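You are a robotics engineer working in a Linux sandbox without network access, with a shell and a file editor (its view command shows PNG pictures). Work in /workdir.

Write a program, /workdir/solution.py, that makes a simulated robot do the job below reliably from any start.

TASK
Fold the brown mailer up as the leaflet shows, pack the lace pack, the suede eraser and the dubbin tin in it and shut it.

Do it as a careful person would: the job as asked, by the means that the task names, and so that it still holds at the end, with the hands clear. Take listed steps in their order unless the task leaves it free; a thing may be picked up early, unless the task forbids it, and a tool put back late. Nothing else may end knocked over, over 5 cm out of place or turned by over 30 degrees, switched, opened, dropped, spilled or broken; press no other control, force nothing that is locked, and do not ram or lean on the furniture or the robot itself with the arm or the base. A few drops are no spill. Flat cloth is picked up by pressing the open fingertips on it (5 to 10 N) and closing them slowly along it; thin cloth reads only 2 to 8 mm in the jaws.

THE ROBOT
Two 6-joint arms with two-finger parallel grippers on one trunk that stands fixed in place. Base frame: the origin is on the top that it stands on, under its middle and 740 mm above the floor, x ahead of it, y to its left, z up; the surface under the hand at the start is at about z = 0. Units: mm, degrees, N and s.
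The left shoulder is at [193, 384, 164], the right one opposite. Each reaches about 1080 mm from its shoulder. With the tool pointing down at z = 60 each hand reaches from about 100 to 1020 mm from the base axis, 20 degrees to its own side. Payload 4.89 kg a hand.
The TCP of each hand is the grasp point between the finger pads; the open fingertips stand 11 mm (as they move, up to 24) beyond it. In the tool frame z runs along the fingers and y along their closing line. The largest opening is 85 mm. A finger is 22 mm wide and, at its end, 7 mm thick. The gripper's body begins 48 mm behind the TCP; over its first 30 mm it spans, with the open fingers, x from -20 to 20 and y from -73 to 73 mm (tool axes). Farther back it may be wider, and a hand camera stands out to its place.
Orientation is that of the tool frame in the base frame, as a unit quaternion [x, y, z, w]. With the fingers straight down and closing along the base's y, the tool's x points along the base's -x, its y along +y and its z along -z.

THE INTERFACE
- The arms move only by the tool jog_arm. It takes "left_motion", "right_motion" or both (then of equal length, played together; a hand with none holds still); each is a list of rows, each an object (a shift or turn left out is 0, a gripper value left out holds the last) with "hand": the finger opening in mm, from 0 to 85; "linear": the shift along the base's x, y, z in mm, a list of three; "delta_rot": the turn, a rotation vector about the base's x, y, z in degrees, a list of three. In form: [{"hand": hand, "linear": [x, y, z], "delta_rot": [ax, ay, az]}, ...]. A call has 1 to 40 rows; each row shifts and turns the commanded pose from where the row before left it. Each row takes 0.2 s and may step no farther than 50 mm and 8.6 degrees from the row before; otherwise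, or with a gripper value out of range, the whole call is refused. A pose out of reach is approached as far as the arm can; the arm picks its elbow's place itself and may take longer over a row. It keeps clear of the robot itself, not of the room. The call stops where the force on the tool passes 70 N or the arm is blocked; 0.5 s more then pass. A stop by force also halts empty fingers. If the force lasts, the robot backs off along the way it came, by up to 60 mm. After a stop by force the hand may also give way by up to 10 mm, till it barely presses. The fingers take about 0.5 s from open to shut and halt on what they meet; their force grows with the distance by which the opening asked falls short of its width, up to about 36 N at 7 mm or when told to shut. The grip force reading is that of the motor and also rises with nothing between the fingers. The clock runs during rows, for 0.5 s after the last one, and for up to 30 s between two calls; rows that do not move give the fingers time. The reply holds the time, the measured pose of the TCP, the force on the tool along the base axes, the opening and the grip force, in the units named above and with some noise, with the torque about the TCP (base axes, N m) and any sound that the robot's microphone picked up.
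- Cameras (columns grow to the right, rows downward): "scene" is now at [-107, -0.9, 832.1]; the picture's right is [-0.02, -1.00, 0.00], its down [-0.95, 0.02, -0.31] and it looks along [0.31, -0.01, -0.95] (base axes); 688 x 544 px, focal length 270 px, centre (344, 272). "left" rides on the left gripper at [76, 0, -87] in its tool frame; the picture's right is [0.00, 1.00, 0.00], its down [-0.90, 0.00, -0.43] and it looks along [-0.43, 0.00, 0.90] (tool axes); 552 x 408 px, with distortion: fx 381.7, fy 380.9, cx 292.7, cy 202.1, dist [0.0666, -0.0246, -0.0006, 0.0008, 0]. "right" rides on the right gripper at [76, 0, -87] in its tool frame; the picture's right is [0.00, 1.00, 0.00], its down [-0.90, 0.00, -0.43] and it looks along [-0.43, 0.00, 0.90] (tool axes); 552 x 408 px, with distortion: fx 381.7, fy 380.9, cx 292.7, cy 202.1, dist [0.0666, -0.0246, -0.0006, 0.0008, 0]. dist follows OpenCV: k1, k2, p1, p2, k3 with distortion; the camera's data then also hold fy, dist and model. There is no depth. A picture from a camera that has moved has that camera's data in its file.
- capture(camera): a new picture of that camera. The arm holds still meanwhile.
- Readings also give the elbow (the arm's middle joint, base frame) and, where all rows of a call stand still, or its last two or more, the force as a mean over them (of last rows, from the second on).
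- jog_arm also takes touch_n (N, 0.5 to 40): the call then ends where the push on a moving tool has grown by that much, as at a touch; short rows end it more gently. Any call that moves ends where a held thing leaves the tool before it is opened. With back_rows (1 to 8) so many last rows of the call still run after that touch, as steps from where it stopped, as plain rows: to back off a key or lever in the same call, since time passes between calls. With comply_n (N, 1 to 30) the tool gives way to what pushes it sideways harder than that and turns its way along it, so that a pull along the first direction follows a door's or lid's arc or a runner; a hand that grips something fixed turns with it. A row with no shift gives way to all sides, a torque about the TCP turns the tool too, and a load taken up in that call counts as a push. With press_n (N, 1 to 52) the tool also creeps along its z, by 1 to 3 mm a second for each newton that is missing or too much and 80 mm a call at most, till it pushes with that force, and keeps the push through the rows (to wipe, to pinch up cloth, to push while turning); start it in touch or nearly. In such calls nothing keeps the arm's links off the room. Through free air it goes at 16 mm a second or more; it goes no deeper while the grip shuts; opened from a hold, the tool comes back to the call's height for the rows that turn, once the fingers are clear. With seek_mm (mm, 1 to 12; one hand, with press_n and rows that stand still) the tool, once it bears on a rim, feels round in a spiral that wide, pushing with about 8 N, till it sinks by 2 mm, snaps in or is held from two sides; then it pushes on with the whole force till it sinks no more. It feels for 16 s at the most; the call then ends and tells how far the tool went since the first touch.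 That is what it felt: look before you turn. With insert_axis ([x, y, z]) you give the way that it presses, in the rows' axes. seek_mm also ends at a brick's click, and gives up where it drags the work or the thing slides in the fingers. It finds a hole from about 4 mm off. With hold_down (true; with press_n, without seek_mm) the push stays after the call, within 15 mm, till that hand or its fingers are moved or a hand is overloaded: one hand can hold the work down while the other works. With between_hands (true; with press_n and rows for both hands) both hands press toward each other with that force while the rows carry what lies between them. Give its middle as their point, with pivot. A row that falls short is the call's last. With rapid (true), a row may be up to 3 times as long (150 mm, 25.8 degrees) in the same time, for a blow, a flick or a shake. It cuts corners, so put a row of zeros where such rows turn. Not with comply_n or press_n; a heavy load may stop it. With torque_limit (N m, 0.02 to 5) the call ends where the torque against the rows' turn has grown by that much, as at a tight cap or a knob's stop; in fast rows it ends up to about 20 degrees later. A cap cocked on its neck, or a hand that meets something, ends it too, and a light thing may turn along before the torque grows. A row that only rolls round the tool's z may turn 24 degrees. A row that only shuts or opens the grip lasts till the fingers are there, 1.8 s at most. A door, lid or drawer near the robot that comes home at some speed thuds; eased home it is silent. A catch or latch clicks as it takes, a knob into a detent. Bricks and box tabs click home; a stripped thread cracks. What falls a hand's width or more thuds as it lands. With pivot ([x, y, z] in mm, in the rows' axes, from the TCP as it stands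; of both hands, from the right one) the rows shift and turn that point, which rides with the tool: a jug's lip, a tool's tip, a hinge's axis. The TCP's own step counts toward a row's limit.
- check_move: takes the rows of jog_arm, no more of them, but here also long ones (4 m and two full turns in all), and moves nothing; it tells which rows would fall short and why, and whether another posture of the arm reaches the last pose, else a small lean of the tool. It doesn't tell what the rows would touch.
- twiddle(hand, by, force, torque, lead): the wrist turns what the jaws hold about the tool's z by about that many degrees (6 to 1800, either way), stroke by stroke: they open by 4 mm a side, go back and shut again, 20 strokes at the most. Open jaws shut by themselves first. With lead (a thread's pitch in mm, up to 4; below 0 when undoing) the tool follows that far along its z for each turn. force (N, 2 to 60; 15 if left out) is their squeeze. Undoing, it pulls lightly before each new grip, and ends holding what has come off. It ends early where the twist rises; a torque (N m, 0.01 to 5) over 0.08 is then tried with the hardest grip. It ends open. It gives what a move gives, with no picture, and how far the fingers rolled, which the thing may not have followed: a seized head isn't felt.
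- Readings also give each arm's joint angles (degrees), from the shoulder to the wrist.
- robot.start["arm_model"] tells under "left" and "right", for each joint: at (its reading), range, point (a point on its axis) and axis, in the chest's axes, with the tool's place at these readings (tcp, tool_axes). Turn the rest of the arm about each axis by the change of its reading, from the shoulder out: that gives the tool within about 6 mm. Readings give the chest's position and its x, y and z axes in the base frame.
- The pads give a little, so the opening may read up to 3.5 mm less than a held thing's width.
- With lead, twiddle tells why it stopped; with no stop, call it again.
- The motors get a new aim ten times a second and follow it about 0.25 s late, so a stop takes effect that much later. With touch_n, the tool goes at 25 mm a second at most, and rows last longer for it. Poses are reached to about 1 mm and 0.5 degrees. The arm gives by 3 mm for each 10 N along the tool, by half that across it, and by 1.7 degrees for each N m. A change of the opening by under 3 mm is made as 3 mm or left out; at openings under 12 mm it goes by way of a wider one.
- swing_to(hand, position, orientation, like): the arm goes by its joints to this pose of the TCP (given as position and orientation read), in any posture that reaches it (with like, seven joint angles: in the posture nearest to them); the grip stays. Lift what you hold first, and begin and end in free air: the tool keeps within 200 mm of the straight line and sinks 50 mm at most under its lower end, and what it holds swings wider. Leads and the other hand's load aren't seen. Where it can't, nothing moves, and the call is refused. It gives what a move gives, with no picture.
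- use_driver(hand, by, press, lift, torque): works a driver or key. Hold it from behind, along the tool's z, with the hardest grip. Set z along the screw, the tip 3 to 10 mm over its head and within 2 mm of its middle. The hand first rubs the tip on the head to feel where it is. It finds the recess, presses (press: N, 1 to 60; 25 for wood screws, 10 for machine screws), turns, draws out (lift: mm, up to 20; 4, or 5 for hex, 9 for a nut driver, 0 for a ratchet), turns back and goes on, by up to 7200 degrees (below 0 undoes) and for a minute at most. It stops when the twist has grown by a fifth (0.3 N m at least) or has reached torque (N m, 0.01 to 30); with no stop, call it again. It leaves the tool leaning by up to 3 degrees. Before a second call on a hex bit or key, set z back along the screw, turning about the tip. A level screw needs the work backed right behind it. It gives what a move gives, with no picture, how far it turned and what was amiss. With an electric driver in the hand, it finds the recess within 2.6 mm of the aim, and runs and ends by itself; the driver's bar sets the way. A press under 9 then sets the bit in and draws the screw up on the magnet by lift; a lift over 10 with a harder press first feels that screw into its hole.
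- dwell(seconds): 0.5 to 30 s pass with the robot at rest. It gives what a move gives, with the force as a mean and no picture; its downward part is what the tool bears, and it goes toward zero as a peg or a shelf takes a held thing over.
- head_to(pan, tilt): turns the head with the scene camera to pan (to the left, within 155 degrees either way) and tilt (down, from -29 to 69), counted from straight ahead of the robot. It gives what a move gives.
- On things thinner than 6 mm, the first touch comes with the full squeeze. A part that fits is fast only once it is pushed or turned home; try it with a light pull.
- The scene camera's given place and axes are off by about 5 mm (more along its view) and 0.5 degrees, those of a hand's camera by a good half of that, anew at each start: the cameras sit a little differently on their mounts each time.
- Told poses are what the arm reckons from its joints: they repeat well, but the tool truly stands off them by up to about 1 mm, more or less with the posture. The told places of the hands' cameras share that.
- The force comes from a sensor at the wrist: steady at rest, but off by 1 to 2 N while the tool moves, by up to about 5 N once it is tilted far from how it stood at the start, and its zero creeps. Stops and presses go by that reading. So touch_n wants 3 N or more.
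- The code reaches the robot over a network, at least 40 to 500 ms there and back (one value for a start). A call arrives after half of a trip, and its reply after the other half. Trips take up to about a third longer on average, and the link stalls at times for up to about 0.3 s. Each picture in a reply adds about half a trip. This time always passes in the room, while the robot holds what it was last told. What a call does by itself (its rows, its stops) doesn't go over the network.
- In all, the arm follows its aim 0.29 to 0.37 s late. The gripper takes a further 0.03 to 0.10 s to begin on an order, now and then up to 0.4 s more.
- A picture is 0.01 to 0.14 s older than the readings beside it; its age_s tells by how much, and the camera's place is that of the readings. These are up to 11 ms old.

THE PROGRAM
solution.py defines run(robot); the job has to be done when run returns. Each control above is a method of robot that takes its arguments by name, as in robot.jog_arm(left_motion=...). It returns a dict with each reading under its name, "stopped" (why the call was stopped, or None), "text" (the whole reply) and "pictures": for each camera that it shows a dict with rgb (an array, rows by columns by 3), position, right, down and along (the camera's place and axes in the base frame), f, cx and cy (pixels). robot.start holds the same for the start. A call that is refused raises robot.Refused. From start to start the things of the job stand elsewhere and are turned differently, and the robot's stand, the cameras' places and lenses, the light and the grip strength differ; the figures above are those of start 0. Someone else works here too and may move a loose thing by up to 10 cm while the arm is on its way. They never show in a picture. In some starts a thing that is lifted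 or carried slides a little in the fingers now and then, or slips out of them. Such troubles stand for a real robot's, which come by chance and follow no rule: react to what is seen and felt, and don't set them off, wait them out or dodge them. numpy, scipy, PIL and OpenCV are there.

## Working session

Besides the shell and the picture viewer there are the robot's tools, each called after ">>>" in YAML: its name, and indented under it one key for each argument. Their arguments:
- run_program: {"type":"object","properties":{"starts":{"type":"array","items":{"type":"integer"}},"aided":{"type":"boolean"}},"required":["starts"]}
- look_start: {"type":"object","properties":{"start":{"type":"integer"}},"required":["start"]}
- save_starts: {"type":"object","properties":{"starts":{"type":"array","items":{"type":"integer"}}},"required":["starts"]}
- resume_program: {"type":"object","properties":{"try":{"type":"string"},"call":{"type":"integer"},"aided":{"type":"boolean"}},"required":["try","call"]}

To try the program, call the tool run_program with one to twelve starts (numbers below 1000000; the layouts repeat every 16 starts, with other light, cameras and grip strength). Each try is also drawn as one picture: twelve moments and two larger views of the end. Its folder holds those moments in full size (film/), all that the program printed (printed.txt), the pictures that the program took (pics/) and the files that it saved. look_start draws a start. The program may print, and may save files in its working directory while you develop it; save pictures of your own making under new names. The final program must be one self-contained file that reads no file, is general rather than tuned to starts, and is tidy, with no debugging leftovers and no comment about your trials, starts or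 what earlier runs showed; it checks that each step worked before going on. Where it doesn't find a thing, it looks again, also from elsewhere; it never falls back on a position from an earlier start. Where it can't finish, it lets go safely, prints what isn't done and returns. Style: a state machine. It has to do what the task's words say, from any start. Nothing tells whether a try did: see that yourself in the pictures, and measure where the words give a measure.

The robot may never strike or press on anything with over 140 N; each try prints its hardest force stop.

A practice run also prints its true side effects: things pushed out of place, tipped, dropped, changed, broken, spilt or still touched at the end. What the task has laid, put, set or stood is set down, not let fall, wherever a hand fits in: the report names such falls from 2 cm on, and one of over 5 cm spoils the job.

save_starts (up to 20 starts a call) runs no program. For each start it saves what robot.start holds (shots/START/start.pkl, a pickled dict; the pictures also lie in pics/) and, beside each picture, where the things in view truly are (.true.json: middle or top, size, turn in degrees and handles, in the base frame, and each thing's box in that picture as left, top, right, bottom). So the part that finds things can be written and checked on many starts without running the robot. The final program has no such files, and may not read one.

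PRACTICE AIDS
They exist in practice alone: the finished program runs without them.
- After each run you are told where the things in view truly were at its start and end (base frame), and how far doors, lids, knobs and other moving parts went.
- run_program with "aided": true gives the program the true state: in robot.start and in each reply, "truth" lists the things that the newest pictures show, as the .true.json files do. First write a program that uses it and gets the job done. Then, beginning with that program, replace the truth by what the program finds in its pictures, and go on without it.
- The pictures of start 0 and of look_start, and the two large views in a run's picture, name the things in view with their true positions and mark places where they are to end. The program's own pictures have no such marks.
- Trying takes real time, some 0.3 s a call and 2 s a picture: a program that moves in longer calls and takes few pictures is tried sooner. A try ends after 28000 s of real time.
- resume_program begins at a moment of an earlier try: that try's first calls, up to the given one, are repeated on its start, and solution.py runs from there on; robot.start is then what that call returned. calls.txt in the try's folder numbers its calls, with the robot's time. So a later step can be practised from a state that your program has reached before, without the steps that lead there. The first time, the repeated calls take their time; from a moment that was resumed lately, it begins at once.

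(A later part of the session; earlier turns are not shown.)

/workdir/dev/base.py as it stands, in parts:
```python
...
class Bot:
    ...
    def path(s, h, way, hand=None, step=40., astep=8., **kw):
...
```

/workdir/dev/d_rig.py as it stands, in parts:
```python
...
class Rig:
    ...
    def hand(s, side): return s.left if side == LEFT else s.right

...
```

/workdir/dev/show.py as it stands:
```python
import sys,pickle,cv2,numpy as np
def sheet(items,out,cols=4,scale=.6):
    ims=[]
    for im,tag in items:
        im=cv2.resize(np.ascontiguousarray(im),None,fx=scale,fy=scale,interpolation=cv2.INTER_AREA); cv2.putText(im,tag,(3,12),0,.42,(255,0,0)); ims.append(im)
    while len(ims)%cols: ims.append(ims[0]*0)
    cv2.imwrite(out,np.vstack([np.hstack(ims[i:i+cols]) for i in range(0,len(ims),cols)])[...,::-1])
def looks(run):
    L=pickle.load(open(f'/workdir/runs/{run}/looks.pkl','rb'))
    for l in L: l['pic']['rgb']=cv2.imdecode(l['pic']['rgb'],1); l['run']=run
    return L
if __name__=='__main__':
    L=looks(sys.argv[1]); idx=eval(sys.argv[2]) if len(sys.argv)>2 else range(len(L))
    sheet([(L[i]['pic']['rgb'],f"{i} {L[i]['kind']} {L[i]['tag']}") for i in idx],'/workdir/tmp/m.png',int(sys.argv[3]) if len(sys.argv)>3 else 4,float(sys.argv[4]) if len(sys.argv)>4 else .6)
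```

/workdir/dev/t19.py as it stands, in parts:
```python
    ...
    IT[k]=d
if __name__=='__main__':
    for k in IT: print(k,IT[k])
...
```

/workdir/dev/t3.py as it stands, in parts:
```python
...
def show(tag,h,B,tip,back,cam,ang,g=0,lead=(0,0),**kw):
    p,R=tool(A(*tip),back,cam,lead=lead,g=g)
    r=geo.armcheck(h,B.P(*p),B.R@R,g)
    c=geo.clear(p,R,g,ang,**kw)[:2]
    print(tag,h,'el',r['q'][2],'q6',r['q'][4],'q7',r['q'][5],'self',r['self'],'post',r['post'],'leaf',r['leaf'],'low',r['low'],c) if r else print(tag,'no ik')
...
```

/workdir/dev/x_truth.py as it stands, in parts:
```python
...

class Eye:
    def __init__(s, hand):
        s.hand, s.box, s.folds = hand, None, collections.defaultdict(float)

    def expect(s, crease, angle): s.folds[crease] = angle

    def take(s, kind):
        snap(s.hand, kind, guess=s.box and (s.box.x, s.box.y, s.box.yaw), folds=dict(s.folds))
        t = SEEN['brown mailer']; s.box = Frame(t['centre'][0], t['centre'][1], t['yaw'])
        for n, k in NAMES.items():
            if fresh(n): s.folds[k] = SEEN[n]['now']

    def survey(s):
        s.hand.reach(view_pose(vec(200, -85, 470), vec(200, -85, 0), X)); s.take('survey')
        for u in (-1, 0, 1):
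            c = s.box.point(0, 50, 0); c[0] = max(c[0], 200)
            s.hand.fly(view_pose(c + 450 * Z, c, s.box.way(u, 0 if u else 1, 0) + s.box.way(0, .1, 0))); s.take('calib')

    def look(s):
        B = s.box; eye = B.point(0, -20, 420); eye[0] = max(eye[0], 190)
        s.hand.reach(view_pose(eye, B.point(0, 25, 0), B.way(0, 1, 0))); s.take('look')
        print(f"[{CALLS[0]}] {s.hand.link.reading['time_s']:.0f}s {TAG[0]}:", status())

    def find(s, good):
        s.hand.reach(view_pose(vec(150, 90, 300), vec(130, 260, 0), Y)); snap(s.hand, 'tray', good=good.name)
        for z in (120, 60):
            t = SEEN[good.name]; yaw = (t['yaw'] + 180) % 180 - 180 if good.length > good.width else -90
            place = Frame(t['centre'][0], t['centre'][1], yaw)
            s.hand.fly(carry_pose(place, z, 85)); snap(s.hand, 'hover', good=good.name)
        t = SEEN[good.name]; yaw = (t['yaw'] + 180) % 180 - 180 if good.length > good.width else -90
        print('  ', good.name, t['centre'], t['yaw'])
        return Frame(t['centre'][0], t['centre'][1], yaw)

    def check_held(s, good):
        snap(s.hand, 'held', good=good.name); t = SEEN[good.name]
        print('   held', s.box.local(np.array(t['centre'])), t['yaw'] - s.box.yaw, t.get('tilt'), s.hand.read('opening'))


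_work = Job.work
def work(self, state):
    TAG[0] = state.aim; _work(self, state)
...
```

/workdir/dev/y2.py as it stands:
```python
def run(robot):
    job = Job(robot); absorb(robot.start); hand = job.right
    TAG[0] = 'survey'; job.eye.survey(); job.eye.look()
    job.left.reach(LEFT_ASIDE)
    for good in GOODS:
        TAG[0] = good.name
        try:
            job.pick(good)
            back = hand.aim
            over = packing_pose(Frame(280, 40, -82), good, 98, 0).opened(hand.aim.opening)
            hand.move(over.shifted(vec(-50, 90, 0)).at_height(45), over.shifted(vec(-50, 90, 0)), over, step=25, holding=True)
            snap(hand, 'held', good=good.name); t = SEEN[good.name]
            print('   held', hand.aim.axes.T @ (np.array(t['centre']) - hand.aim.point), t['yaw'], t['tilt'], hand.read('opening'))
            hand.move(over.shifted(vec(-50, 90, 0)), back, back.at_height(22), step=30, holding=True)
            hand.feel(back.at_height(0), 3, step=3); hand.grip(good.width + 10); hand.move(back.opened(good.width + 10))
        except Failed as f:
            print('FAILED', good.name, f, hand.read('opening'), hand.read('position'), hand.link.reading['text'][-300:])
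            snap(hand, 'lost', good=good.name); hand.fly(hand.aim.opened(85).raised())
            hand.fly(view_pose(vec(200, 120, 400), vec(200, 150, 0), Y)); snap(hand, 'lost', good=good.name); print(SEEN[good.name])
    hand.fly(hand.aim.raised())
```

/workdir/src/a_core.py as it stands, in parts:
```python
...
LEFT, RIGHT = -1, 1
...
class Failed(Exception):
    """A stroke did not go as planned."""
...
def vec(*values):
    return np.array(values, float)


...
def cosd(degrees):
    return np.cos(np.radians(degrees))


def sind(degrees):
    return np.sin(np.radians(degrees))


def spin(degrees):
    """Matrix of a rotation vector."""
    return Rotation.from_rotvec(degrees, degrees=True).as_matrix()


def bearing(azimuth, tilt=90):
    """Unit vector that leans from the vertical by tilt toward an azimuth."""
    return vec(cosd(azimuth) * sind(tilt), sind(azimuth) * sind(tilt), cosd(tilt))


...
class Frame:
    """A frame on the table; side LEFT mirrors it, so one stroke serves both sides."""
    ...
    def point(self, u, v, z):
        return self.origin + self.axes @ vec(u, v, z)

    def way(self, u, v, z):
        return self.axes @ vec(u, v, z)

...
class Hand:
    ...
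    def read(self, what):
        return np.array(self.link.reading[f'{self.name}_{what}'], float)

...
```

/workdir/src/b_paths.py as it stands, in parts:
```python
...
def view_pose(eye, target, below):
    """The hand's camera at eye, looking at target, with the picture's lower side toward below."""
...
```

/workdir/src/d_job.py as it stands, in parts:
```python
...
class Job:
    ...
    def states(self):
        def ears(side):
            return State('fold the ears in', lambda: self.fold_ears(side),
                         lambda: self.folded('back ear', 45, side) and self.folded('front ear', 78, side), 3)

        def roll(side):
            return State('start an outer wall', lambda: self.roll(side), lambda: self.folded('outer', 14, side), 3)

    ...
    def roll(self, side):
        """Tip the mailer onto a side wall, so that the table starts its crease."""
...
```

View /workdir/tmp/m.png

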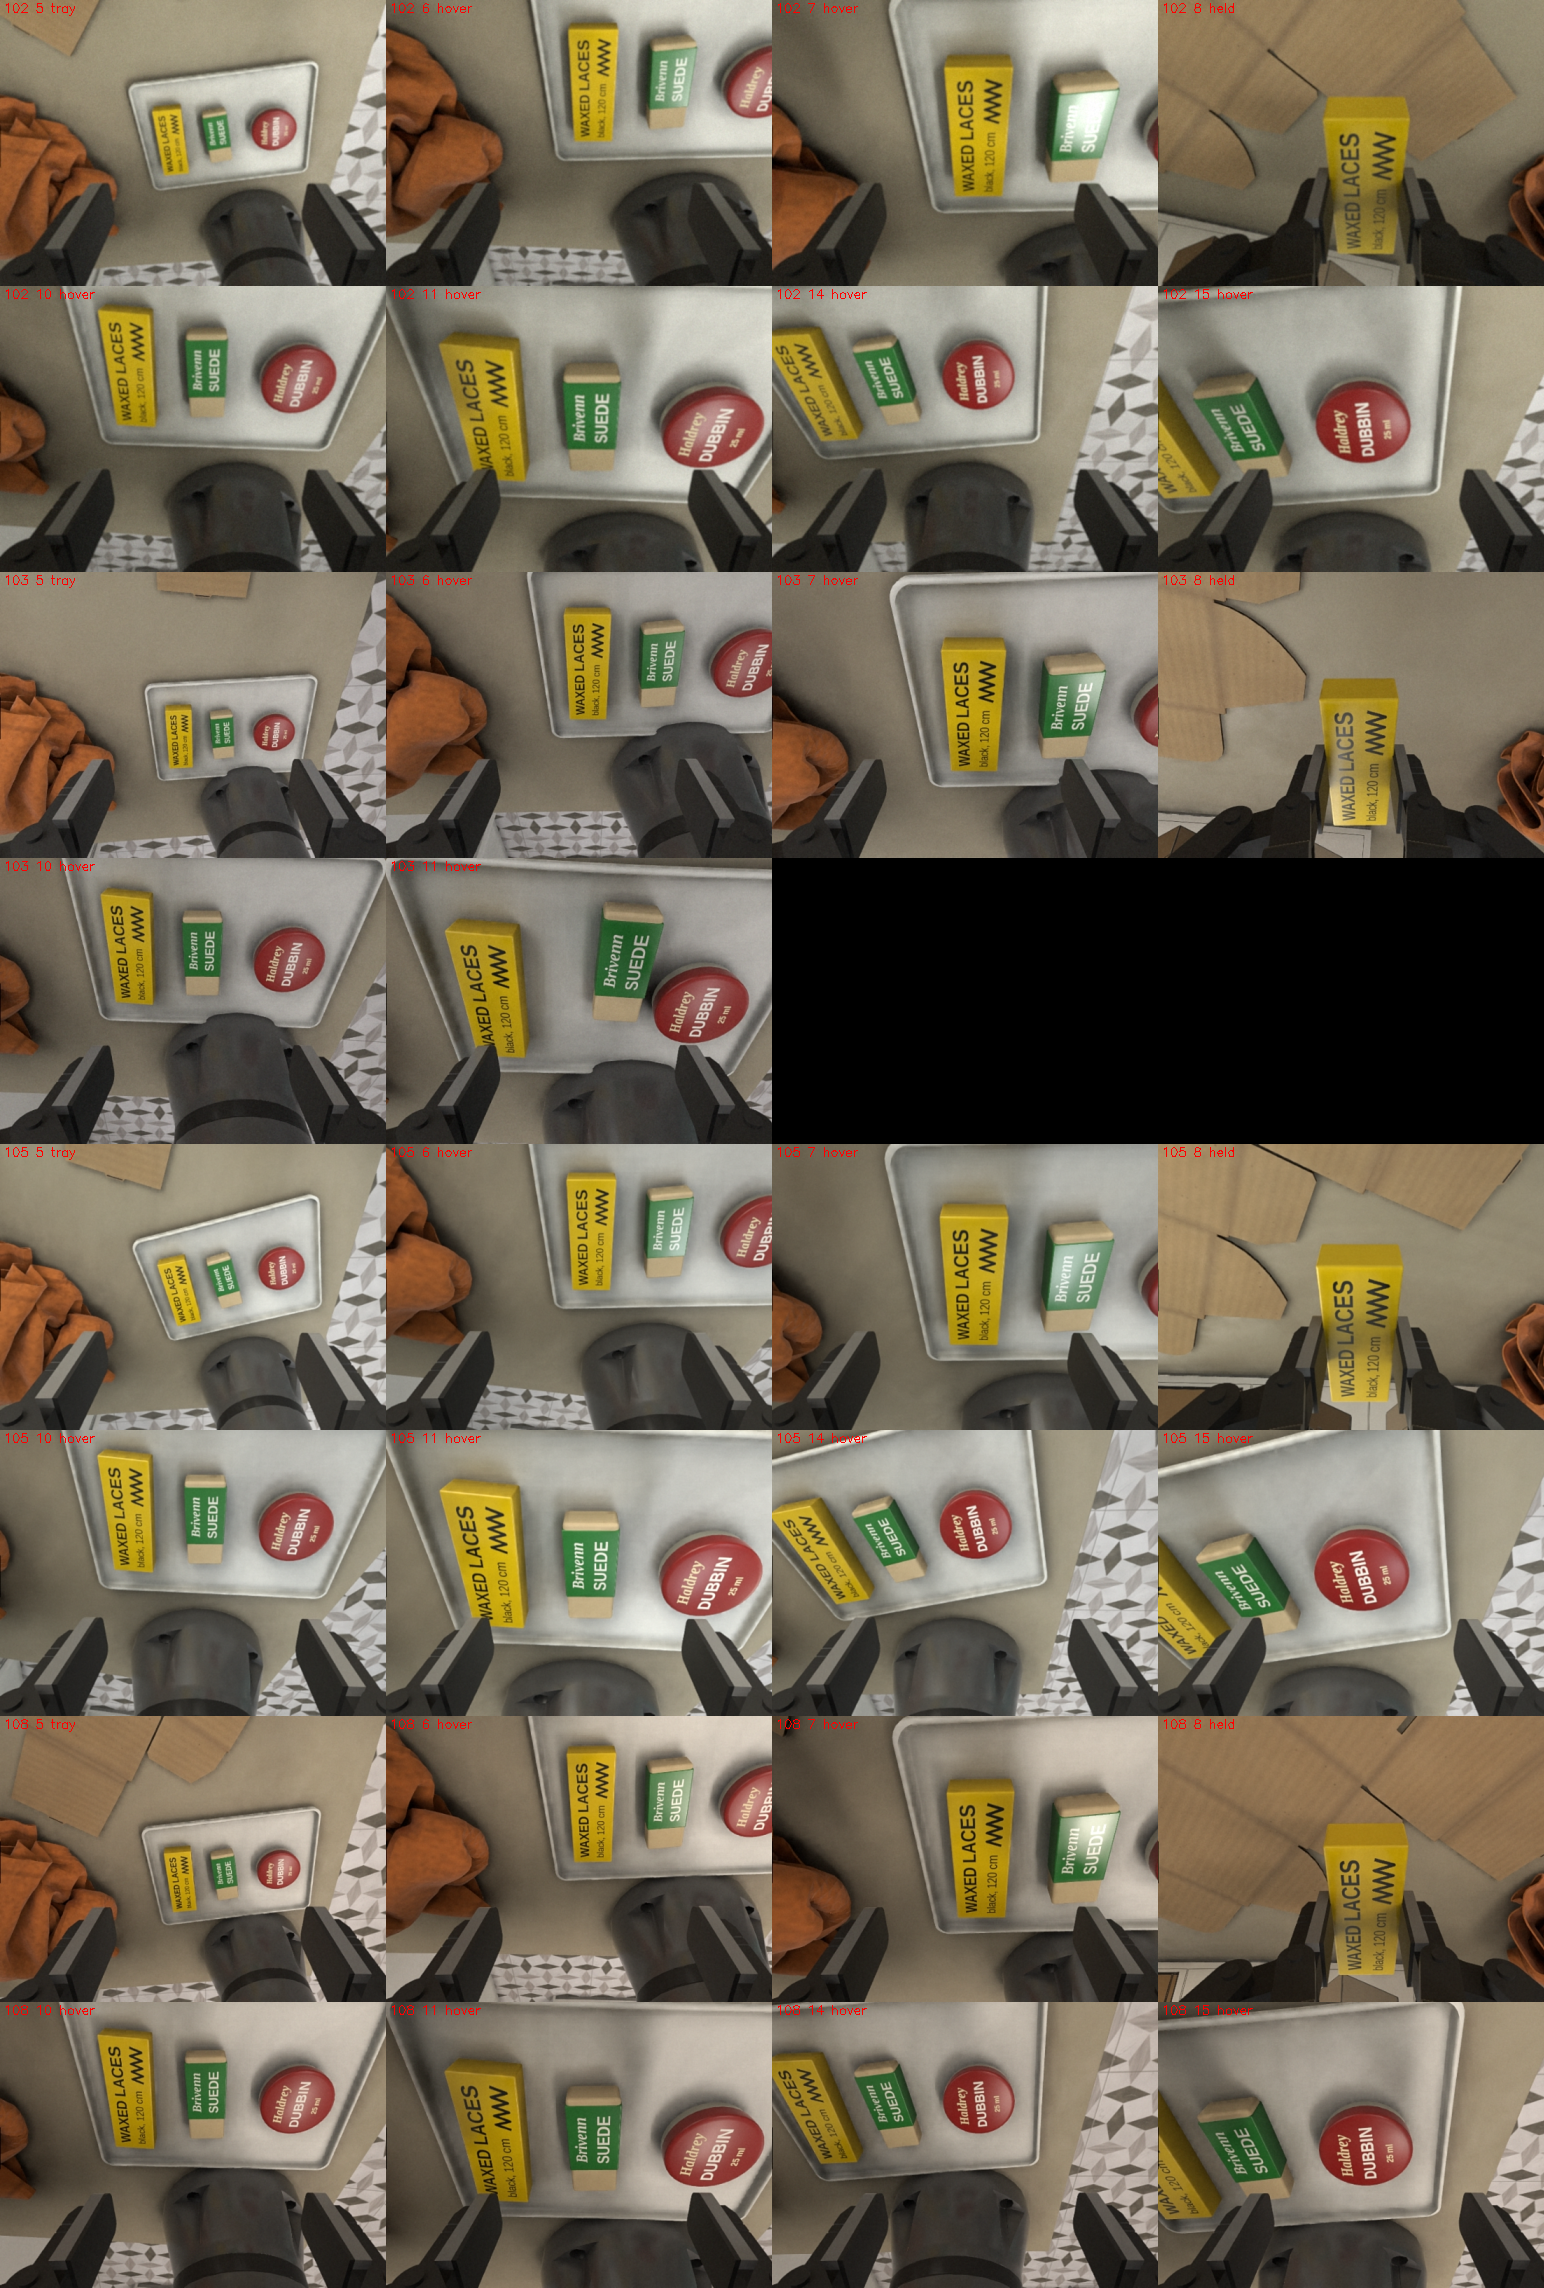

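```bash
cd /workdir
cat > src/c_sight.py <<'E'
# ---------------------------------------------------------------- shapes

def strip(length, near, far=None):
    return [(0, -near), (length, -(far or near)), (length, far or near), (0, near)]


def mailer_panels():
    """Each crease: the panel that it is on, its place and heading there, and the outline beyond it."""
    ear = [(0, 3), (43, 3), (47, 7), (47, 61), (24, 74.5), (0, 74.5)]
    wing = [(0, 3), (20, 7), (37, 16), (52, 29), (65.5, 45), (65.5, 70), (0, 96)]
    flap = [(a, side * b) for a, b in [(0, 72.5), (46, 72.5), (58, 69), (65.5, 61), (68.5, 50)] for side in (-1, 1)]
    panels = {FLOOR: (None, (51.5, 0), 180, strip(103, 88)),
              BACK: (FLOOR, (0, 0), 180, strip(75.5, 85)),
              FRONT: (FLOOR, (103, 0), 0, strip(75.5, 85)),
              LID: (BACK, (75.5, 0), 0, strip(99.5, 77.5)),
              FLAP: (LID, (99.5, 0), 0, flap)}
    for side in (LEFT, RIGHT):
        panels.update({('back ear', side): (BACK, (0, 85 * side), 90 * side, ear),
                       ('front ear', side): (FRONT, (0, 85 * side), 90 * side, ear),
                       ('wing', side): (LID, (0, 77.5 * side), 90 * side, wing),
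                       ('outer', side): (FLOOR, (51.5, 88 * side), 90 * side, strip(76, 53.5)),
                       ('top', side): (('outer', side), (76, 0), 0, strip(6.5, 49)),
                       ('inner', side): (('top', side), (6.5, 0), 0, strip(74, 49, 46.5))})
    return {crease: (parent, vec(*place, 0), np.column_stack([bearing(heading), abs(bearing(heading + 90)), Z]),
                     np.array([(*corner, face) for face in (-1.6, 1.6) for corner in outline]))
            for crease, (parent, place, heading, outline) in panels.items()}


FLOOR, BACK, FRONT, LID, FLAP = (('floor', 0), ('back', 0), ('front', 0), ('lid', 0), ('flap', 0))
PANELS = mailer_panels()
MOUNT = {('mount', i): spread for i, spread in enumerate([2, 2, 3, 0.3, 0.3, 0.3])}


def frame_of(shape):
    return Frame(shape['x'], shape['y'], shape['yaw'])


def panel_frames(shape):
    """Origin and axes of each panel: away from its crease, along it, and toward the inside."""
    box = frame_of(shape)
    frames = {None: (box.point(0, 0, 1.6), box.axes[:, [1, 0, 2]])}
    for crease, (parent, place, heading, _) in PANELS.items():
        (origin, axes), c, s = frames[parent], cosd(shape[crease]), sind(shape[crease])
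        frames[crease] = origin + axes @ place, axes @ heading @ np.array([[c, 0, -s], [0, 1, 0], [s, 0, c]])
    return frames


def mailer_solids(shape):
    frames = panel_frames(shape)
    return [frames[crease][0] + panel[3] @ frames[crease][1].T for crease, panel in PANELS.items()]


# ---------------------------------------------------------------- sight

FINGERS = [np.int32([(0, 408), (0, 372), (45, 345), (105, 272), (148, 268), (155, 320), (108, 408)]),
           np.int32([(437, 268), (430, 320), (478, 408), (552, 408), (552, 355), (482, 272)])]


class View:
    """A picture without distortion; match is 1 where it shows the thing sought, -1 where not, 0 where unknown."""

    def __init__(self, picture):
        self.focal, self.centre = vec(picture['f'], picture['fy']), vec(picture['cx'], picture['cy'])
        self.position = np.array(picture['position'])
        self.axes = np.column_stack([picture[axis] for axis in ('right', 'down', 'along')])
        lens = np.column_stack([self.focal[0] * X, self.focal[1] * Y, vec(*self.centre, 1)]), np.array(picture['dist'])
        free = cv2.fillPoly(np.ones(picture['rgb'].shape[:2], np.float32), FINGERS, 0)
        self.free = cv2.erode(cv2.undistort(free, *lens), np.ones((11, 11)), borderValue=0) > 0.99
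        self.rgb = cv2.GaussianBlur(cv2.undistort(picture['rgb'].astype(np.float32), *lens), (0, 0), 0.7)
        self.red, self.green, self.blue = np.log(self.rgb + 4).transpose(2, 0, 1)
        self.match = None

    def camera(self, shape):
        mount = [shape[key] for key in MOUNT]
        return self.position + self.axes @ mount[:3], self.axes @ spin(mount[3:])

    def project(self, points, shape):
        position, axes = self.camera(shape)
        local = (points - position) @ axes
        return self.centre + self.focal * local[..., :2] / np.maximum(local[..., 2:], 1)

    def locate(self, pixel, z, shape):
        """The point at height z that a pixel shows."""
        position, axes = self.camera(shape)
        ray = axes @ vec(*(pixel - self.centre) / self.focal, 1)
        return position + ray * (z - position[2]) / ray[2]

    def outlines(self, solids, shape):
        return np.split(self.project(np.vstack(solids), shape), np.cumsum([len(solid) for solid in solids[:-1]]))

    def paint(self, solids, shape, shrink=1):
        canvas = np.zeros(np.array(self.free.shape) // shrink, np.uint8)
        for pixels in self.outlines(solids, shape):
            cv2.fillConvexPoly(canvas, cv2.convexHull(np.int32(((pixels + 0.5) / shrink - 0.5) * 8)), 1, shift=3)
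        return canvas

    def edges(self, solids, shape, reach):
        """Points on the solids' outline (two corners and a share), each with its normal and the picture's edge."""
        marks, first = [], 0
        for pixels in self.outlines(solids, shape):
            hull = cv2.convexHull(pixels.astype(np.float32), returnPoints=False)[:, 0]
            for a, b in zip(hull, np.roll(hull, -1)):
                count = int(np.linalg.norm(pixels[b] - pixels[a]) / 5)
                marks += [(first + a, first + b, (i + 0.5) / count) for i in range(count)]
            first += len(pixels)
        marks, corners = np.reshape(marks, (-1, 3)), np.vstack(solids)
        ends = self.project(corners[marks[:, :2].astype(int)], shape)
        normals = (ends[:, 1] - ends[:, 0])[:, ::-1] * [1, -1]
        normals /= np.linalg.norm(normals, axis=1, keepdims=True)
        spots = self.project(marked(corners, marks), shape)

        def across(picture, steps):
            return sample(picture, spots[:, None] + steps[:, None] * normals[:, None])

        bare = across(self.paint(solids, shape), vec(2.5, 5)).max(axis=1) < 0.5
        seen = bare & (across(self.free, vec(-3, 3)).min(axis=1) > 0.5)
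        steps = np.arange(-reach - 2, reach + 2.1, 0.5)
        drop = cv2.filter2D(across(self.match, steps), -1, np.sign(np.arange(4., -5, -1))[None] / 8)[:, 4:-4]
        best = np.argmax(drop - 0.15 * np.abs(steps[4:-4]) / reach, axis=1)
        edges = spots + steps[4 + best, None] * normals
        clear = drop[np.arange(len(best)), best] > 0.4
        return marks[seen], normals[seen], edges[seen], clear[seen]


def sample(picture, pixels):
    return cv2.remap(picture.astype(np.float32), pixels.astype(np.float32), None, cv2.INTER_LINEAR)


def marked(corners, marks):
    share = marks[:, 2:]
    return (1 - share) * corners[marks[:, 0].astype(int)] + share * corners[marks[:, 1].astype(int)]


class Fit:
    """Lays a model (from a shape to convex solids) on what the views show."""

    def __init__(self, model, views):
        self.model, self.views = model, views
        self.small = [cv2.resize(view.match, None, fx=1 / 3, fy=1 / 3, interpolation=cv2.INTER_AREA) for view in views]

    def cover(self, shape):
        """Pixels under the model that show the thing, less those that do not."""
        solids = self.model(shape)
        return 9 * sum(np.vdot(view.paint(solids, shape, 3), small) for view, small in zip(self.views, self.small))

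    def place(self, shape, turns, reach):
        """The best of the turns, and of the shifts within reach pixels."""
        view, margin, shapes = self.views[-1], reach // 3, []
        padded = cv2.copyMakeBorder(self.small[-1], *[margin] * 4, cv2.BORDER_CONSTANT, value=0)
        middle = vec(shape['x'], shape['y'], np.vstack(self.model(shape))[:, 2].mean())
        for turn in turns:
            turned = {**shape, 'yaw': shape['yaw'] + turn}
            figure = view.paint(self.model(turned), shape, 3).astype(np.float32)
            shift = 3 * (vec(*cv2.minMaxLoc(cv2.matchTemplate(padded, figure, cv2.TM_CCORR))[3]) - margin)
            turned['x'], turned['y'], _ = view.locate(view.project(middle, shape) + shift, middle[2], shape)
            shapes.append(turned)
        return max([shape] + shapes, key=self.cover)

    def bend(self, shape, crease, angles):
        """The best of a crease's angles; where the pictures do not tell, it stays as it is."""
        return max([shape] + [{**shape, crease: angle} for angle in angles],
                   key=lambda bent: self.cover(bent) - 4 * abs(bent[crease] - shape[crease]))

    def refine(self, shape, prior, spreads):
        """Draw the model's outline onto the pictures' edges; also gives the share of it that lies on them."""
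        keys, spread = list(spreads), np.array(list(spreads.values()), float)
        for reach in (12, 9, 6, 4, 3, 3):
            found = [view.edges(self.model(shape), shape, reach) for view in self.views]

            def misses(trial):
                corners = np.vstack(self.model(trial))
                return np.concatenate([((view.project(marked(corners, marks), trial) - edges) * normals).sum(axis=1)
                                       for view, (marks, normals, edges, _) in zip(self.views, found)])

            miss, clear, step = misses(shape), np.concatenate([edges[3] for edges in found]), np.zeros(len(keys))
            slopes = np.column_stack([(misses({**shape, key: shape[key] + 0.1}) - miss) / 0.1 for key in keys])
            pull = vec(*[prior[key] - shape[key] for key in keys]) / spread ** 2
            for scale in (reach, reach / 2, reach / 3, reach / 3):
                weighted = slopes.T * clear / (1 + ((miss + slopes @ step) / scale) ** 2) / 4
                step = np.linalg.solve(weighted @ slopes + np.diag(spread ** -2), pull - weighted @ miss)
            shape = {**shape, **{key: shape[key] + change for key, change in zip(keys, step)}}
        return shape, np.sum(clear & (np.abs(miss + slopes @ step) < 2)) / max(len(miss), 20)
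E
cat > dev/vlib.py <<'E'
import sys; sys.path.insert(0,'/workdir/dev')
from show import looks, sheet
exec(''.join(open(f'/workdir/src/{n}.py').read() for n in ('a_core','b_paths','c_sight')))
import time
np.set_printoptions(precision=1,suppress=True,linewidth=200)
NAMES = {'back wall': ('back', 0), 'front wall': ('front', 0), 'lid': ('lid', 0), 'tuck flap': ('flap', 0)}
for _s, _n in ((LEFT, 'left'), (RIGHT, 'right')):
    for _a, _b in (('back ear', 'back ear'), ('front ear', 'front ear'), ('outer wall', 'outer'), ('wall top', 'top'), ('inner wall', 'inner'), ('lid wing', 'wing')):
        NAMES[f'{_n} {_a}'] = (_b, _s)
SHORT = {k: ''.join(w[0] for w in n.split()).upper() for n, k in NAMES.items()}; SHORT['floor',0]='tip'
def truth(l):
    s=l['seen']; m=s['brown mailer']; sh={k:0. for k in list(PANELS)+list(MOUNT)}
    t=m['tilt']; a=np.radians(m['yaw']+90); d=51.5*(1-cosd(t))
    sh.update(x=m['centre'][0]-d*np.cos(a),y=m['centre'][1]-d*np.sin(a),yaw=m['yaw']); sh[FLOOR]=t
    for n,k in NAMES.items():
        if n in s: sh[k]=s[n]['now']
    return sh
def overlay(view,solids,shape,zoom=1):
    im=np.clip(view.rgb,0,255).astype(np.uint8); im=cv2.resize(im,None,fx=zoom,fy=zoom,interpolation=cv2.INTER_CUBIC)
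    for p in view.outlines(solids,shape):
        cv2.polylines(im,[cv2.convexHull(np.int32(((p+.5)*zoom-.5)*8))],True,(255,0,0),1,cv2.LINE_AA,3)
    return im
E
cat > dev/v0.py <<'E'
from vlib import *
# colour statistics under the true outline
for run in ['045_start0','045_start3','045_start14']+[f'052_start{i}' for i in range(102,110)]+['051_start0']:
    L=looks(run)
    for i in ([0,4,13] if run<'05' else [0,4] if run>'052' else [4]):
        l=L[i]; v=View(l['pic']); sh=truth(l); m=v.paint(mailer_solids(sh),sh)
        ins=(cv2.erode(m,np.ones((15,15)))>0)&v.free; ring=(cv2.dilate(m,np.ones((45,45)))>0)&~(cv2.dilate(m,np.ones((15,15)))>0)&v.free
        f=lambda a,m: np.percentile(a[m],[5,50,95])*100
        print(run,i,'RB in',f(v.red-v.blue,ins),'out',f(v.red-v.blue,ring),'RG in',f(v.red-v.green,ins),'out',f(v.red-v.green,ring))
for run in ['052_start102','052_start103','052_start108','051_start0']:
    L=looks(run); l=L[5]; v=View(l['pic']); print(run,[np.percentile(a[170:240,10:60],[5,50,95])*100 for a in (v.red-v.blue,v.red-v.green)])
E
python3 dev/v0.py
```

```text
045_start0 0 RB in [29.  31.1 33.3] out [-12.    7.1   9.4] RG in [7.7 8.6 9.5] out [-7.7 -1.7 -0.8]
045_start0 4 RB in [29.7 32.1 34.1] out [-10.5   8.1  10. ] RG in [ 7.8  8.9 10.5] out [-7.1 -1.6 -0.5]
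045_start0 13 RB in [30.7 34.9 41.4] out [-0.1  8.7 11.4] RG in [ 8.5 11.2 14. ] out [-3.  -1.   0.6]
045_start3 0 RB in [42.7 45.3 47.5] out [-19.1  20.6  23.5] RG in [16.  17.3 18.9] out [-4.9  6.5  7.9]
045_start3 4 RB in [43.3 45.9 48.1] out [-18.7  21.3  24.1] RG in [16.3 17.7 19.1] out [-4.5  6.9  8.1]
045_start3 13 RB in [44.  47.  50.1] out [11.6 21.4 38.9] RG in [16.7 18.4 20.3] out [ 4.2  7.1 15.8]
045_start14 0 RB in [51.8 54.8 57.1] out [24.4 30.3 32.7] RG in [23.5 24.7 25.6] out [11.8 13.4 14.3]
045_start14 4 RB in [51.7 54.5 56.9] out [-23.2  29.8  33.1] RG in [23.2 24.4 25.5] out [-14.9  13.1  14.6]
045_start14 13 RB in [54.6 58.3 61.9] out [21.6 31.5 40.9] RG in [24.6 26.2 27.8] out [11.3 13.8 19.4]
052_start102 0 RB in [47.1 49.9 52.3] out [14.3 25.6 28.4] RG in [15.8 17.2 18.7] out [3.4 6.2 7.8]
052_start102 4 RB in [47.4 50.2 52.9] out [20.8 25.6 28.5] RG in [15.7 17.2 19. ] out [4.4 6.1 7.8]
052_start103 0 RB in [42.5 46.3 48.6] out [-14.6  21.8  23.6] RG in [15.9 17.6 19.1] out [-1.9  6.8  8.1]
052_start103 4 RB in [42.6 46.2 48.4] out [-14.   21.6  23.6] RG in [16.  17.6 19.1] out [-1.7  6.7  8.3]
052_start104 0 RB in [44.5 47.9 50.7] out [ 1.2 21.7 25.2] RG in [15.4 17.2 19. ] out [-1.2  5.6  7.4]
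052_start104 4 RB in [44.8 48.1 51. ] out [ 3.2 22.  25.7] RG in [15.3 17.2 19.1] out [-0.5  5.8  7.8]
052_start105 0 RB in [45.3 47.4 49.7] out [ 6.9 22.6 25.6] RG in [15.4 16.3 17.3] out [1.5 5.7 7.4]
052_start105 4 RB in [45.1 47.4 50. ] out [15.  22.3 25.8] RG in [15.4 16.3 17.5] out [3.8 5.7 7.6]
052_start106 0 RB in [41.8 45.3 47.4] out [-11.4  21.7  23.3] RG in [15.1 16.5 17.8] out [-1.6  5.8  6.9]
052_start106 4 RB in [41.6 45.6 47.7] out [-10.6  20.8  23.7] RG in [15.3 16.8 18. ] out [-1.5  5.5  7.2]
052_start107 0 RB in [47.8 52.9 56.8] out [ 5.  26.8 31.2] RG in [18.7 21.  23.2] out [ 3.7  9.9 11.7]
052_start107 4 RB in [46.9 52.1 55.9] out [ 6.6 26.  29.9] RG in [18.4 20.5 22.6] out [ 4.4  9.8 11.3]
052_start108 0 RB in [52.8 55.3 57.3] out [-4.6 30.3 32.5] RG in [20.9 22.  23.2] out [ 2.5 10.7 12.1]
052_start108 4 RB in [52.6 55.3 57.4] out [-5.4 30.6 33.6] RG in [21.  22.2 23.4] out [ 2.3 11.  12.9]
052_start109 0 RB in [47.8 50.6 53.6] out [-15.   26.   29.5] RG in [18.9 20.2 21.6] out [-0.4  9.8 11.4]
052_start109 4 RB in [47.9 50.6 53.5] out [-15.5  26.6  29.7] RG in [18.9 20.2 21.6] out [-0.8  9.9 11.5]
051_start0 4 RB in [32.1 35.7 95.5] out [ 2.8  9.  78.9] RG in [ 8.8 11.1 18.5] out [-2.3 -0.7 41.2]
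052_start102 [array([108.9, 119.5, 135.9]), array([51. , 53.8, 59.3])]
052_start103 [array([ 99.7, 114.5, 138.4]), array([50.1, 54. , 63.8])]
052_start108 [array([111.6, 125.5, 155. ]), array([54.9, 58.6, 68.3])]
051_start0 [array([ 85.1,  98.6, 116.7]), array([41. , 44. , 52.4])]
```

```bash
cd /workdir; python3 - <<'E'
s=open('src/c_sight.py').read()
s=s.replace("""              BACK: (FLOOR, (0, 0), 180, strip(75.5, 85)),""","""              BACK: (None, (51.5, 0), 0, strip(75.5, 85)),""")
s+='''

class Eye:
    """The right hand's camera, and what it has measured of the mailer."""

    def __init__(self, hand):
        self.hand, self.found, self.tint = hand, False, None
        self.shape = dict.fromkeys(['x', 'y', 'yaw', *PANELS, *MOUNT], 0.0)
        self.rest, self.expected = dict(self.shape), {}

    @property
    def box(self):
        return frame_of({**self.shape, **self.expected})

    def expect(self, crease, angle):
        self.expected[crease] = angle

    def expect_at(self, place):
        self.expected.update(x=place.x, y=place.y, yaw=place.yaw)

    def view(self):
        return View(self.hand.link.robot.capture(camera=self.hand.name)['pictures'][self.hand.name])

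    def card_view(self, pose):
        """Card is warmer than the table by a fixed amount in any light, and less red than orange cloth."""
        self.hand.reach(pose)
        view = self.view()
        warmth, redness = view.red - view.blue, view.red - view.green
        if not self.found:
            counts, levels = np.histogram(warmth[view.free], 200, (-0.6, 1.4))
            counts = np.convolve(counts, np.hanning(11), 'same')
            level = levels[np.argmax(counts[:-24] * counts[24:])] + 0.125
            self.tint = level, np.median(redness[np.abs(warmth - level - 0.12) < 0.1]) + 0.2
        view.match = np.clip(np.minimum(warmth - self.tint[0], self.tint[1] - redness) / 0.1, -1, 1) * view.free
        return view

    def survey(self, stand):
        """Find the flat blank, and from its known outline how the camera sits on its mount."""
        views = [self.card_view(view_pose(stand + 470 * Z, stand, X))]
        fit, shape = Fit(mailer_solids, views), {**self.shape, 'x': stand[0], 'y': stand[1], 'yaw': 0}
        for turns, reach in ((range(0, 360, 5), 180), (range(-4, 5), 30), ([0], 9)):
            shape = fit.place(shape, turns, reach)
        spreads = {'x': 50, 'y': 50, 'yaw': 20}
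        shape, agreement = fit.refine(shape, shape, spreads)
        if agreement < 0.3:
            raise Failed('the blank is not in sight')
        box = frame_of(shape)
        middle = np.maximum(box.point(0, 50, 0), vec(200, -300, 0))
        views += [self.card_view(view_pose(middle + 450 * Z, middle, box.way(*below, 0)))
                  for below in ((-1, 0.1), (1, 0.1), (0, 1))]
        shape, agreement = Fit(mailer_solids, views).refine(shape, shape, {**spreads, **MOUNT})
        if agreement < 0.6:
            raise Failed('the views of the blank do not agree')
        self.shape, self.found = {**shape, 'yaw': (shape['yaw'] + 270) % 360 - 270}, True

    def look(self):
        """Measure the mailer anew; where the fit is poor, look from elsewhere and search more widely."""
        box, loose = self.box, [crease for crease in PANELS if crease in self.expected or crease == BACK]
        if self.shape[BACK] < 50 and self.expected.get(BACK, 0) < 50:
            loose.insert(0, FLOOR)
        for u, v, z in ((0, -20, 450), (-50, -60, 480), (50, 0, 480)):
            eye = np.maximum(box.point(u, v, z), vec(190, -300, 0))
            view = self.card_view(view_pose(eye, box.point(0, 25, 0), box.way(0, 1, 0)))
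            shape, agreement = self.measure(view, loose, 48 if u else 8)
            if agreement > 0.6:
                shape[BACK], shape[FLOOR] = shape[BACK] + shape[FLOOR], 0.0
                self.rest.update({crease: shape[crease] for crease in loose})
                self.shape, self.expected = shape, {}
                return
            box, loose = frame_of(shape), list(PANELS)
        raise Failed('the mailer does not look as it should')

    def measure(self, view, loose, turn):
        """Search from both the expected and the last seen shape, and refine the better find."""
        fit, finds = Fit(mailer_solids, [view]), []
        for shape in [{**self.shape, **self.expected}] + [self.shape] * bool(self.expected):
            for turns, reach in ((range(-turn, turn + 1, 4), 120), ((-2, 0, 2), 15)):
                shape = fit.place(shape, turns, reach)
                for crease in loose:
                    shape = fit.bend(shape, crease, range(0, 25, 3) if crease == FLOOR else range(-16, 113, 4))
            finds.append(shape)
        shape = max(finds, key=fit.cover)
        spreads = {'x': 30, 'y': 30, 'yaw': 10, FLOOR: 0.1}
        spreads.update({crease: 10 if crease in loose else 2 for crease in PANELS if crease in loose or crease != FLOOR})
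        return fit.refine(shape, {**shape, **{crease: self.rest[crease] for crease in PANELS if crease not in loose}},
                          spreads)
'''
open('src/c_sight.py','w').write(s)
E
cat > dev/v1.py <<'E'
from vlib import *
import types
class Over(Exception): pass
def replay(runs, out=None, verbose=True):
    L=[l for r in runs for l in looks(r) if l['kind'] in('survey','calib','look')]
    eye=Eye(types.SimpleNamespace(reach=lambda p:None)); queue=[]; last=[None]; ag=[0]
    def view():
        if not queue: raise Over
        last[0]=View(queue.pop(0)['pic']); return last[0]
    eye.view=view
    ms=eye.measure
    def measure(*a):
        r=ms(*a); ag[0]=r[1]; ag.append(r[0]); return r
    eye.measure=measure
    queue+=L[:4]; t=time.time(); eye.survey(vec(200,-85,0)); T=truth(L[0])
    print(runs,'survey %.1fs'%(time.time()-t),vec(*[eye.shape[k]-T[k] for k in('x','y','yaw')]),'mount',np.round([eye.shape[k] for k in MOUNT],2).tolist(),np.round(eye.tint,2).tolist())
    prev=T; ims=[]; prun=L[0]['run']
    for i,l in enumerate(L[4:]):
        if l['run']!=prun and l['run'].startswith('049'): pass
        T=truth(l); T[BACK]-=0
        if l['run']!=prun:
            prun=l['run']
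            for k in ('x','y','yaw'): eye.shape[k]=T[k]+2
            for k in PANELS:
                if k!=FLOOR and abs(T[k]-eye.shape[k])>8 and abs(l['folds'].get(k,0)-T[k])>20: eye.shape[k]=eye.rest[k]=T[k]
                elif k!=FLOOR and abs(T[k]-eye.shape[k])>8: eye.expect(k,l['folds'][k])
        else:
            for k,a in l['folds'].items():
                if isinstance(a,(int,np.integer)) or abs(a-prev[k])>3: eye.expect(k,a)
            if np.hypot(l['guess'][0]-prev['x'],l['guess'][1]-prev['y'])>5 or abs(l['guess'][2]-prev['yaw'])>2: eye.expect_at(Frame(*l['guess']))
        exp=dict(eye.expected); queue[:]=[l]; t=time.time(); note=''
        try: eye.look()
        except Over: note='POOR'; eye.shape={**eye.shape,**T,**{k:eye.shape[k] for k in MOUNT},FLOOR:0}; eye.expected={}
        s=ag[-1]; s2={**s}
        if note: s2[BACK]+=s2[FLOOR]
        print(f" {i+4:2d} {l['tag'][:14]:14s} {time.time()-t:.1f}s ag{ag[0]:.2f}",vec(*[s[k]-T[k] for k in('x','y','yaw')]),' '.join(f"{SHORT[k]}={s2[k]:.0f}/{T[k]:.0f}" for k in PANELS if k!=FLOOR and (abs(s2[k]-T[k])>3 or k in exp or k==BACK)),f"tip{T[FLOOR]}" if T[FLOOR] else '',note)
        ims.append((overlay(last[0],mailer_solids(s),s),f"{i+4} {l['tag']}")); prev=T
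    if out: sheet(ims,out,4,.7)
    return eye
if __name__=='__main__':
    sets={'0':['045_start0','049_start0','051_start0'],'3':['045_start3'],'14':['045_start14','047_start14']}
    for a in sys.argv[1:]: replay(sets.get(a,[a]),'/workdir/tmp/m.png')
E
python3 dev/v1.py 052_start10{2,3,4,5,6,7,8,9} 3 14 0
```

```text
['052_start102'] survey 0.4s [0.5 0.4 0.3] mount [-0.58, 2.28, 0.3, -0.14, -0.15, 0.01] [0.3799999952316284, 0.3700000047683716]
  4 survey         0.1s ag0.93 [0.5 0.4 0.3] BW=-1/-0  
['052_start103'] survey 0.4s [-0.6 -0.3  0.3] mount [1.42, 0.11, -9.77, 0.39, 0.18, -0.03] [0.3400000035762787, 0.3799999952316284]
  4 survey         0.1s ag0.83 [-0.8 -0.2  0.2] BW=-1/-0  
['052_start104'] survey 0.4s [-0.7  0.4 -0.1] mount [-0.45, 2.47, -3.08, -0.31, -0.21, 0.01] [0.36000001430511475, 0.3700000047683716]
  4 survey         0.1s ag0.90 [-0.9  0.5 -0.2] BW=-1/-0  
['052_start105'] survey 0.4s [-0.1  0.9  0.1] mount [0.32, 0.28, 0.08, 0.18, 0.11, 0.02] [0.3400000035762787, 0.36000001430511475]
  4 survey         0.1s ag0.95 [-0.1  0.4  0.1] BW=-1/-0  
['052_start106'] survey 0.4s [-0.6 -0.5 -0.4] mount [1.17, 0.8, -1.64, 0.05, 0.13, -0.11] [0.33000001311302185, 0.3700000047683716]
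  4 survey         0.1s ag0.79 [-0.5 -0.6 -0.5] BW=-1/-0  
['052_start107'] survey 0.4s [-0.4  0.2  0.2] mount [-1.5, 4.71, 0.5, -0.16, -0.22, -0.02] [0.4000000059604645, 0.4000000059604645]
  4 survey         0.1s ag0.87 [-0.5  0.5  0.2] BW=-1/-0  
['052_start108'] survey 0.4s [0.8 0.  0.3] mount [-0.52, -0.64, -0.98, 0.08, -0.27, 0.16] [0.41999998688697815, 0.41999998688697815]
  4 survey         0.1s ag0.90 [ 0.9 -0.2  0.3] BW=-1/-0  
['052_start109'] survey 0.4s [ 0.1 -0.6  0.2] mount [1.11, 1.56, -2.06, 0.32, 0.19, -0.0] [0.3799999952316284, 0.4000000059604645]
  4 survey         0.1s ag0.86 [ 0.  -0.8  0.3] BW=-1/-0  
['045_start3'] survey 0.4s [ 0.8 -1.8 -0.2] mount [1.18, 0.84, 2.68, 0.19, 0.37, 0.09] [0.33000001311302185, 0.3700000047683716]
  4 find the maile 0.1s ag0.88 [ 0.4 -1.7 -0.1] BW=-1/-0  
  5 raise the lid  0.2s ag0.86 [ 0.2 -0.9  0.2] BW=0/1 tip1 
  6 raise the lid  0.2s ag0.86 [ 0.8 -1.8 -0. ] BW=41/39  
  7 make room roun 0.2s ag0.94 [ 0.2 -0.8  0.6] BW=37/36  
  8 make room roun 0.2s ag0.95 [ 0.4 -1.2  0.1] BW=37/36  
  9 make room roun 0.2s ag0.92 [ 0.5 -0.7  0.4] BW=39/37  
 10 make room roun 0.2s ag0.88 [ 0.4 -1.7  0. ] BW=38/37  
 11 fold the back  0.2s ag0.88 [ 0.8 -1.   0.4] BW=82/82 LBE=0/-12 RBE=0/-12  
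 12 move the maile 0.2s ag0.83 [ 0.4 -0.4  0.3] BW=83/83 LBE=0/-12 RBE=0/-12  
 13 raise the fron 0.2s ag0.80 [ 0.3 -1.1  0. ] BW=83/82 FW=24/24 LBE=0/-12 RBE=0/-12  
 14 fold the front 0.2s ag0.77 [-0.3 -0.1  0.3] BW=82/81 FW=86/86 LBE=0/-12 LFE=-0/-17 RBE=0/-12 RFE=-0/-17  
 15 fold the ears  0.3s ag0.82 [1.3 0.  0.2] BW=78/78 LBE=-0/-12 LFE=-0/-17 RBE=66/63 RFE=88/86  
 16 fold the ears  0.3s ag0.90 [ 0.8 -1.1  0.2] BW=75/75 LBE=65/62 LFE=89/87  
 17 start an outer 0.2s ag0.87 [ 1.2 -1.3  0.4] BW=70/69 LBE=65/62 LOW=24/0  
 18 lock an inner  0.3s ag0.72 [ 0.7 -1.1  0. ] BW=83/84 L=-4/1 TF=-3/1 LBE=65/60 LLW=3/-0 LOW=19/12 LWT=-2/1 LIW=-2/0  
 19 lock an inner  0.3s ag0.76 [ 0.5 -0.8 -0.2] BW=83/84 LBE=65/60 LOW=20/11 LWT=-3/1 LIW=-3/0  
 20 lock an inner  0.3s ag0.76 [ 1.3 -1.1 -0.3] BW=83/83 LBE=65/60 LOW=20/12 LWT=-1/1 LIW=-5/0  
 21 lock an inner  0.3s ag0.79 [ 1.4 -1.2  0.6] BW=83/83 LBE=65/59 LOW=21/11 LWT=-17/0 LIW=11/0  
['045_start14', '047_start14'] survey 0.4s [ 0.5 -0.7  0.7] mount [1.15, 2.59, -1.15, -0.19, -0.0, 0.09] [0.4399999976158142, 0.44999998807907104]
  4 find the maile 0.1s ag0.89 [ 0.3 -0.5  0.6] BW=-1/-0  
  5 raise the lid  0.2s ag0.82 [0.  0.  0.5] BW=17/17 tip16 
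  6 raise the lid  0.2s ag0.83 [ 0.5  0.7 -0.2] BW=21/21 tip21 
  7 raise the lid  0.2s ag0.84 [ 0.1 -0.   0.2] BW=26/25 TF=0/-12 tip21 
  8 make room roun 0.2s ag0.92 [1.2 0.5 0.1] BW=26/25 TF=0/-12  
  9 make room roun 0.2s ag0.92 [ 0.8 -0.4  0.4] BW=26/26 TF=0/-12  
 10 make room roun 0.2s ag0.87 [-0.3  0.5  0.7] BW=28/27 TF=0/-12 tip9 
 11 fold the back  0.2s ag0.86 [ 0.6 -0.9 -0. ] BW=83/83 L=-3/1 TF=-3/-12 LBE=0/-14 RBE=0/-14  
 12 move the maile 0.2s ag0.88 [0.7 0.4 0.2] BW=86/85 L=-2/1 TF=-4/-10 LBE=0/-14 RBE=0/-14  
 13 raise the fron 0.2s ag0.81 [ 0.9  0.6 -0.1] BW=85/84 FW=26/25 L=-2/1 TF=-3/-10 LBE=0/-14 RBE=0/-14  
 14 fold the front 0.2s ag0.76 [ 0.1 -0.3  0.1] BW=84/83 FW=88/88 L=-2/1 TF=-3/-10 LBE=0/-14 LFE=-0/-21 RBE=0/-14 RFE=-0/-21  
 15 fold the ears  0.3s ag0.76 [1.4 0.6 0.4] BW=81/81 TF=-3/-10 LBE=0/-14 LFE=-0/-21 RBE=66/62 RFE=88/85  
 16 fold the ears  0.3s ag0.89 [ 0.4 -0.7  0.1] BW=77/77 TF=-0/-10 LBE=66/64 LFE=88/86 RBE=66/62  
 17 start an outer 0.2s ag0.89 [0.6 0.1 0.4] BW=71/71 TF=0/-10 LOW=25/0 RBE=66/62  
 18 lock an inner  0.3s ag0.80 [1.1 0.1 0. ] BW=85/85 TF=-3/-9 LBE=66/62 LOW=19/6 LWT=0/1 LIW=-8/0 RBE=66/62 RFE=88/85  
 19 lock an inner  0.3s ag0.79 [0.4 0.4 0.1] BW=85/85 TF=-3/-9 LBE=66/61 LOW=19/6 LWT=2/1 LIW=-11/0 RBE=66/62 RFE=88/85  
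 20 lock an inner  0.3s ag0.80 [ 0.4 -0.3 -0. ] BW=85/85 TF=-3/-9 LBE=66/61 LOW=20/6 LWT=2/0 LIW=-13/0 RBE=66/62 RFE=88/85  
 21 lock an inner  0.3s ag0.84 [0.8 0.4 0.6] BW=85/85 TF=-3/-9 LBE=66/60 LFE=88/84 LOW=21/6 LWT=-19/0 LIW=9/0 RBE=66/62 RFE=88/85  Traceback (most recent call last):
  File "/workdir/dev/v1.py", line 42, in <module>
    for a in sys.argv[1:]: replay(sets.get(a,[a]),'/workdir/tmp/m.png')
                           ~~~~~~^^^^^^^^^^^^^^^^^^^^^^^^^^^^^^^^^^^^^^
  File "/workdir/dev/v1.py", line 26, in replay
    elif k!=FLOOR and abs(T[k]-eye.shape[k])>8: eye.expect(k,l['folds'][k])
                                                             ~~~~~~~~~~^^^
KeyError: ('inner', -1)
```

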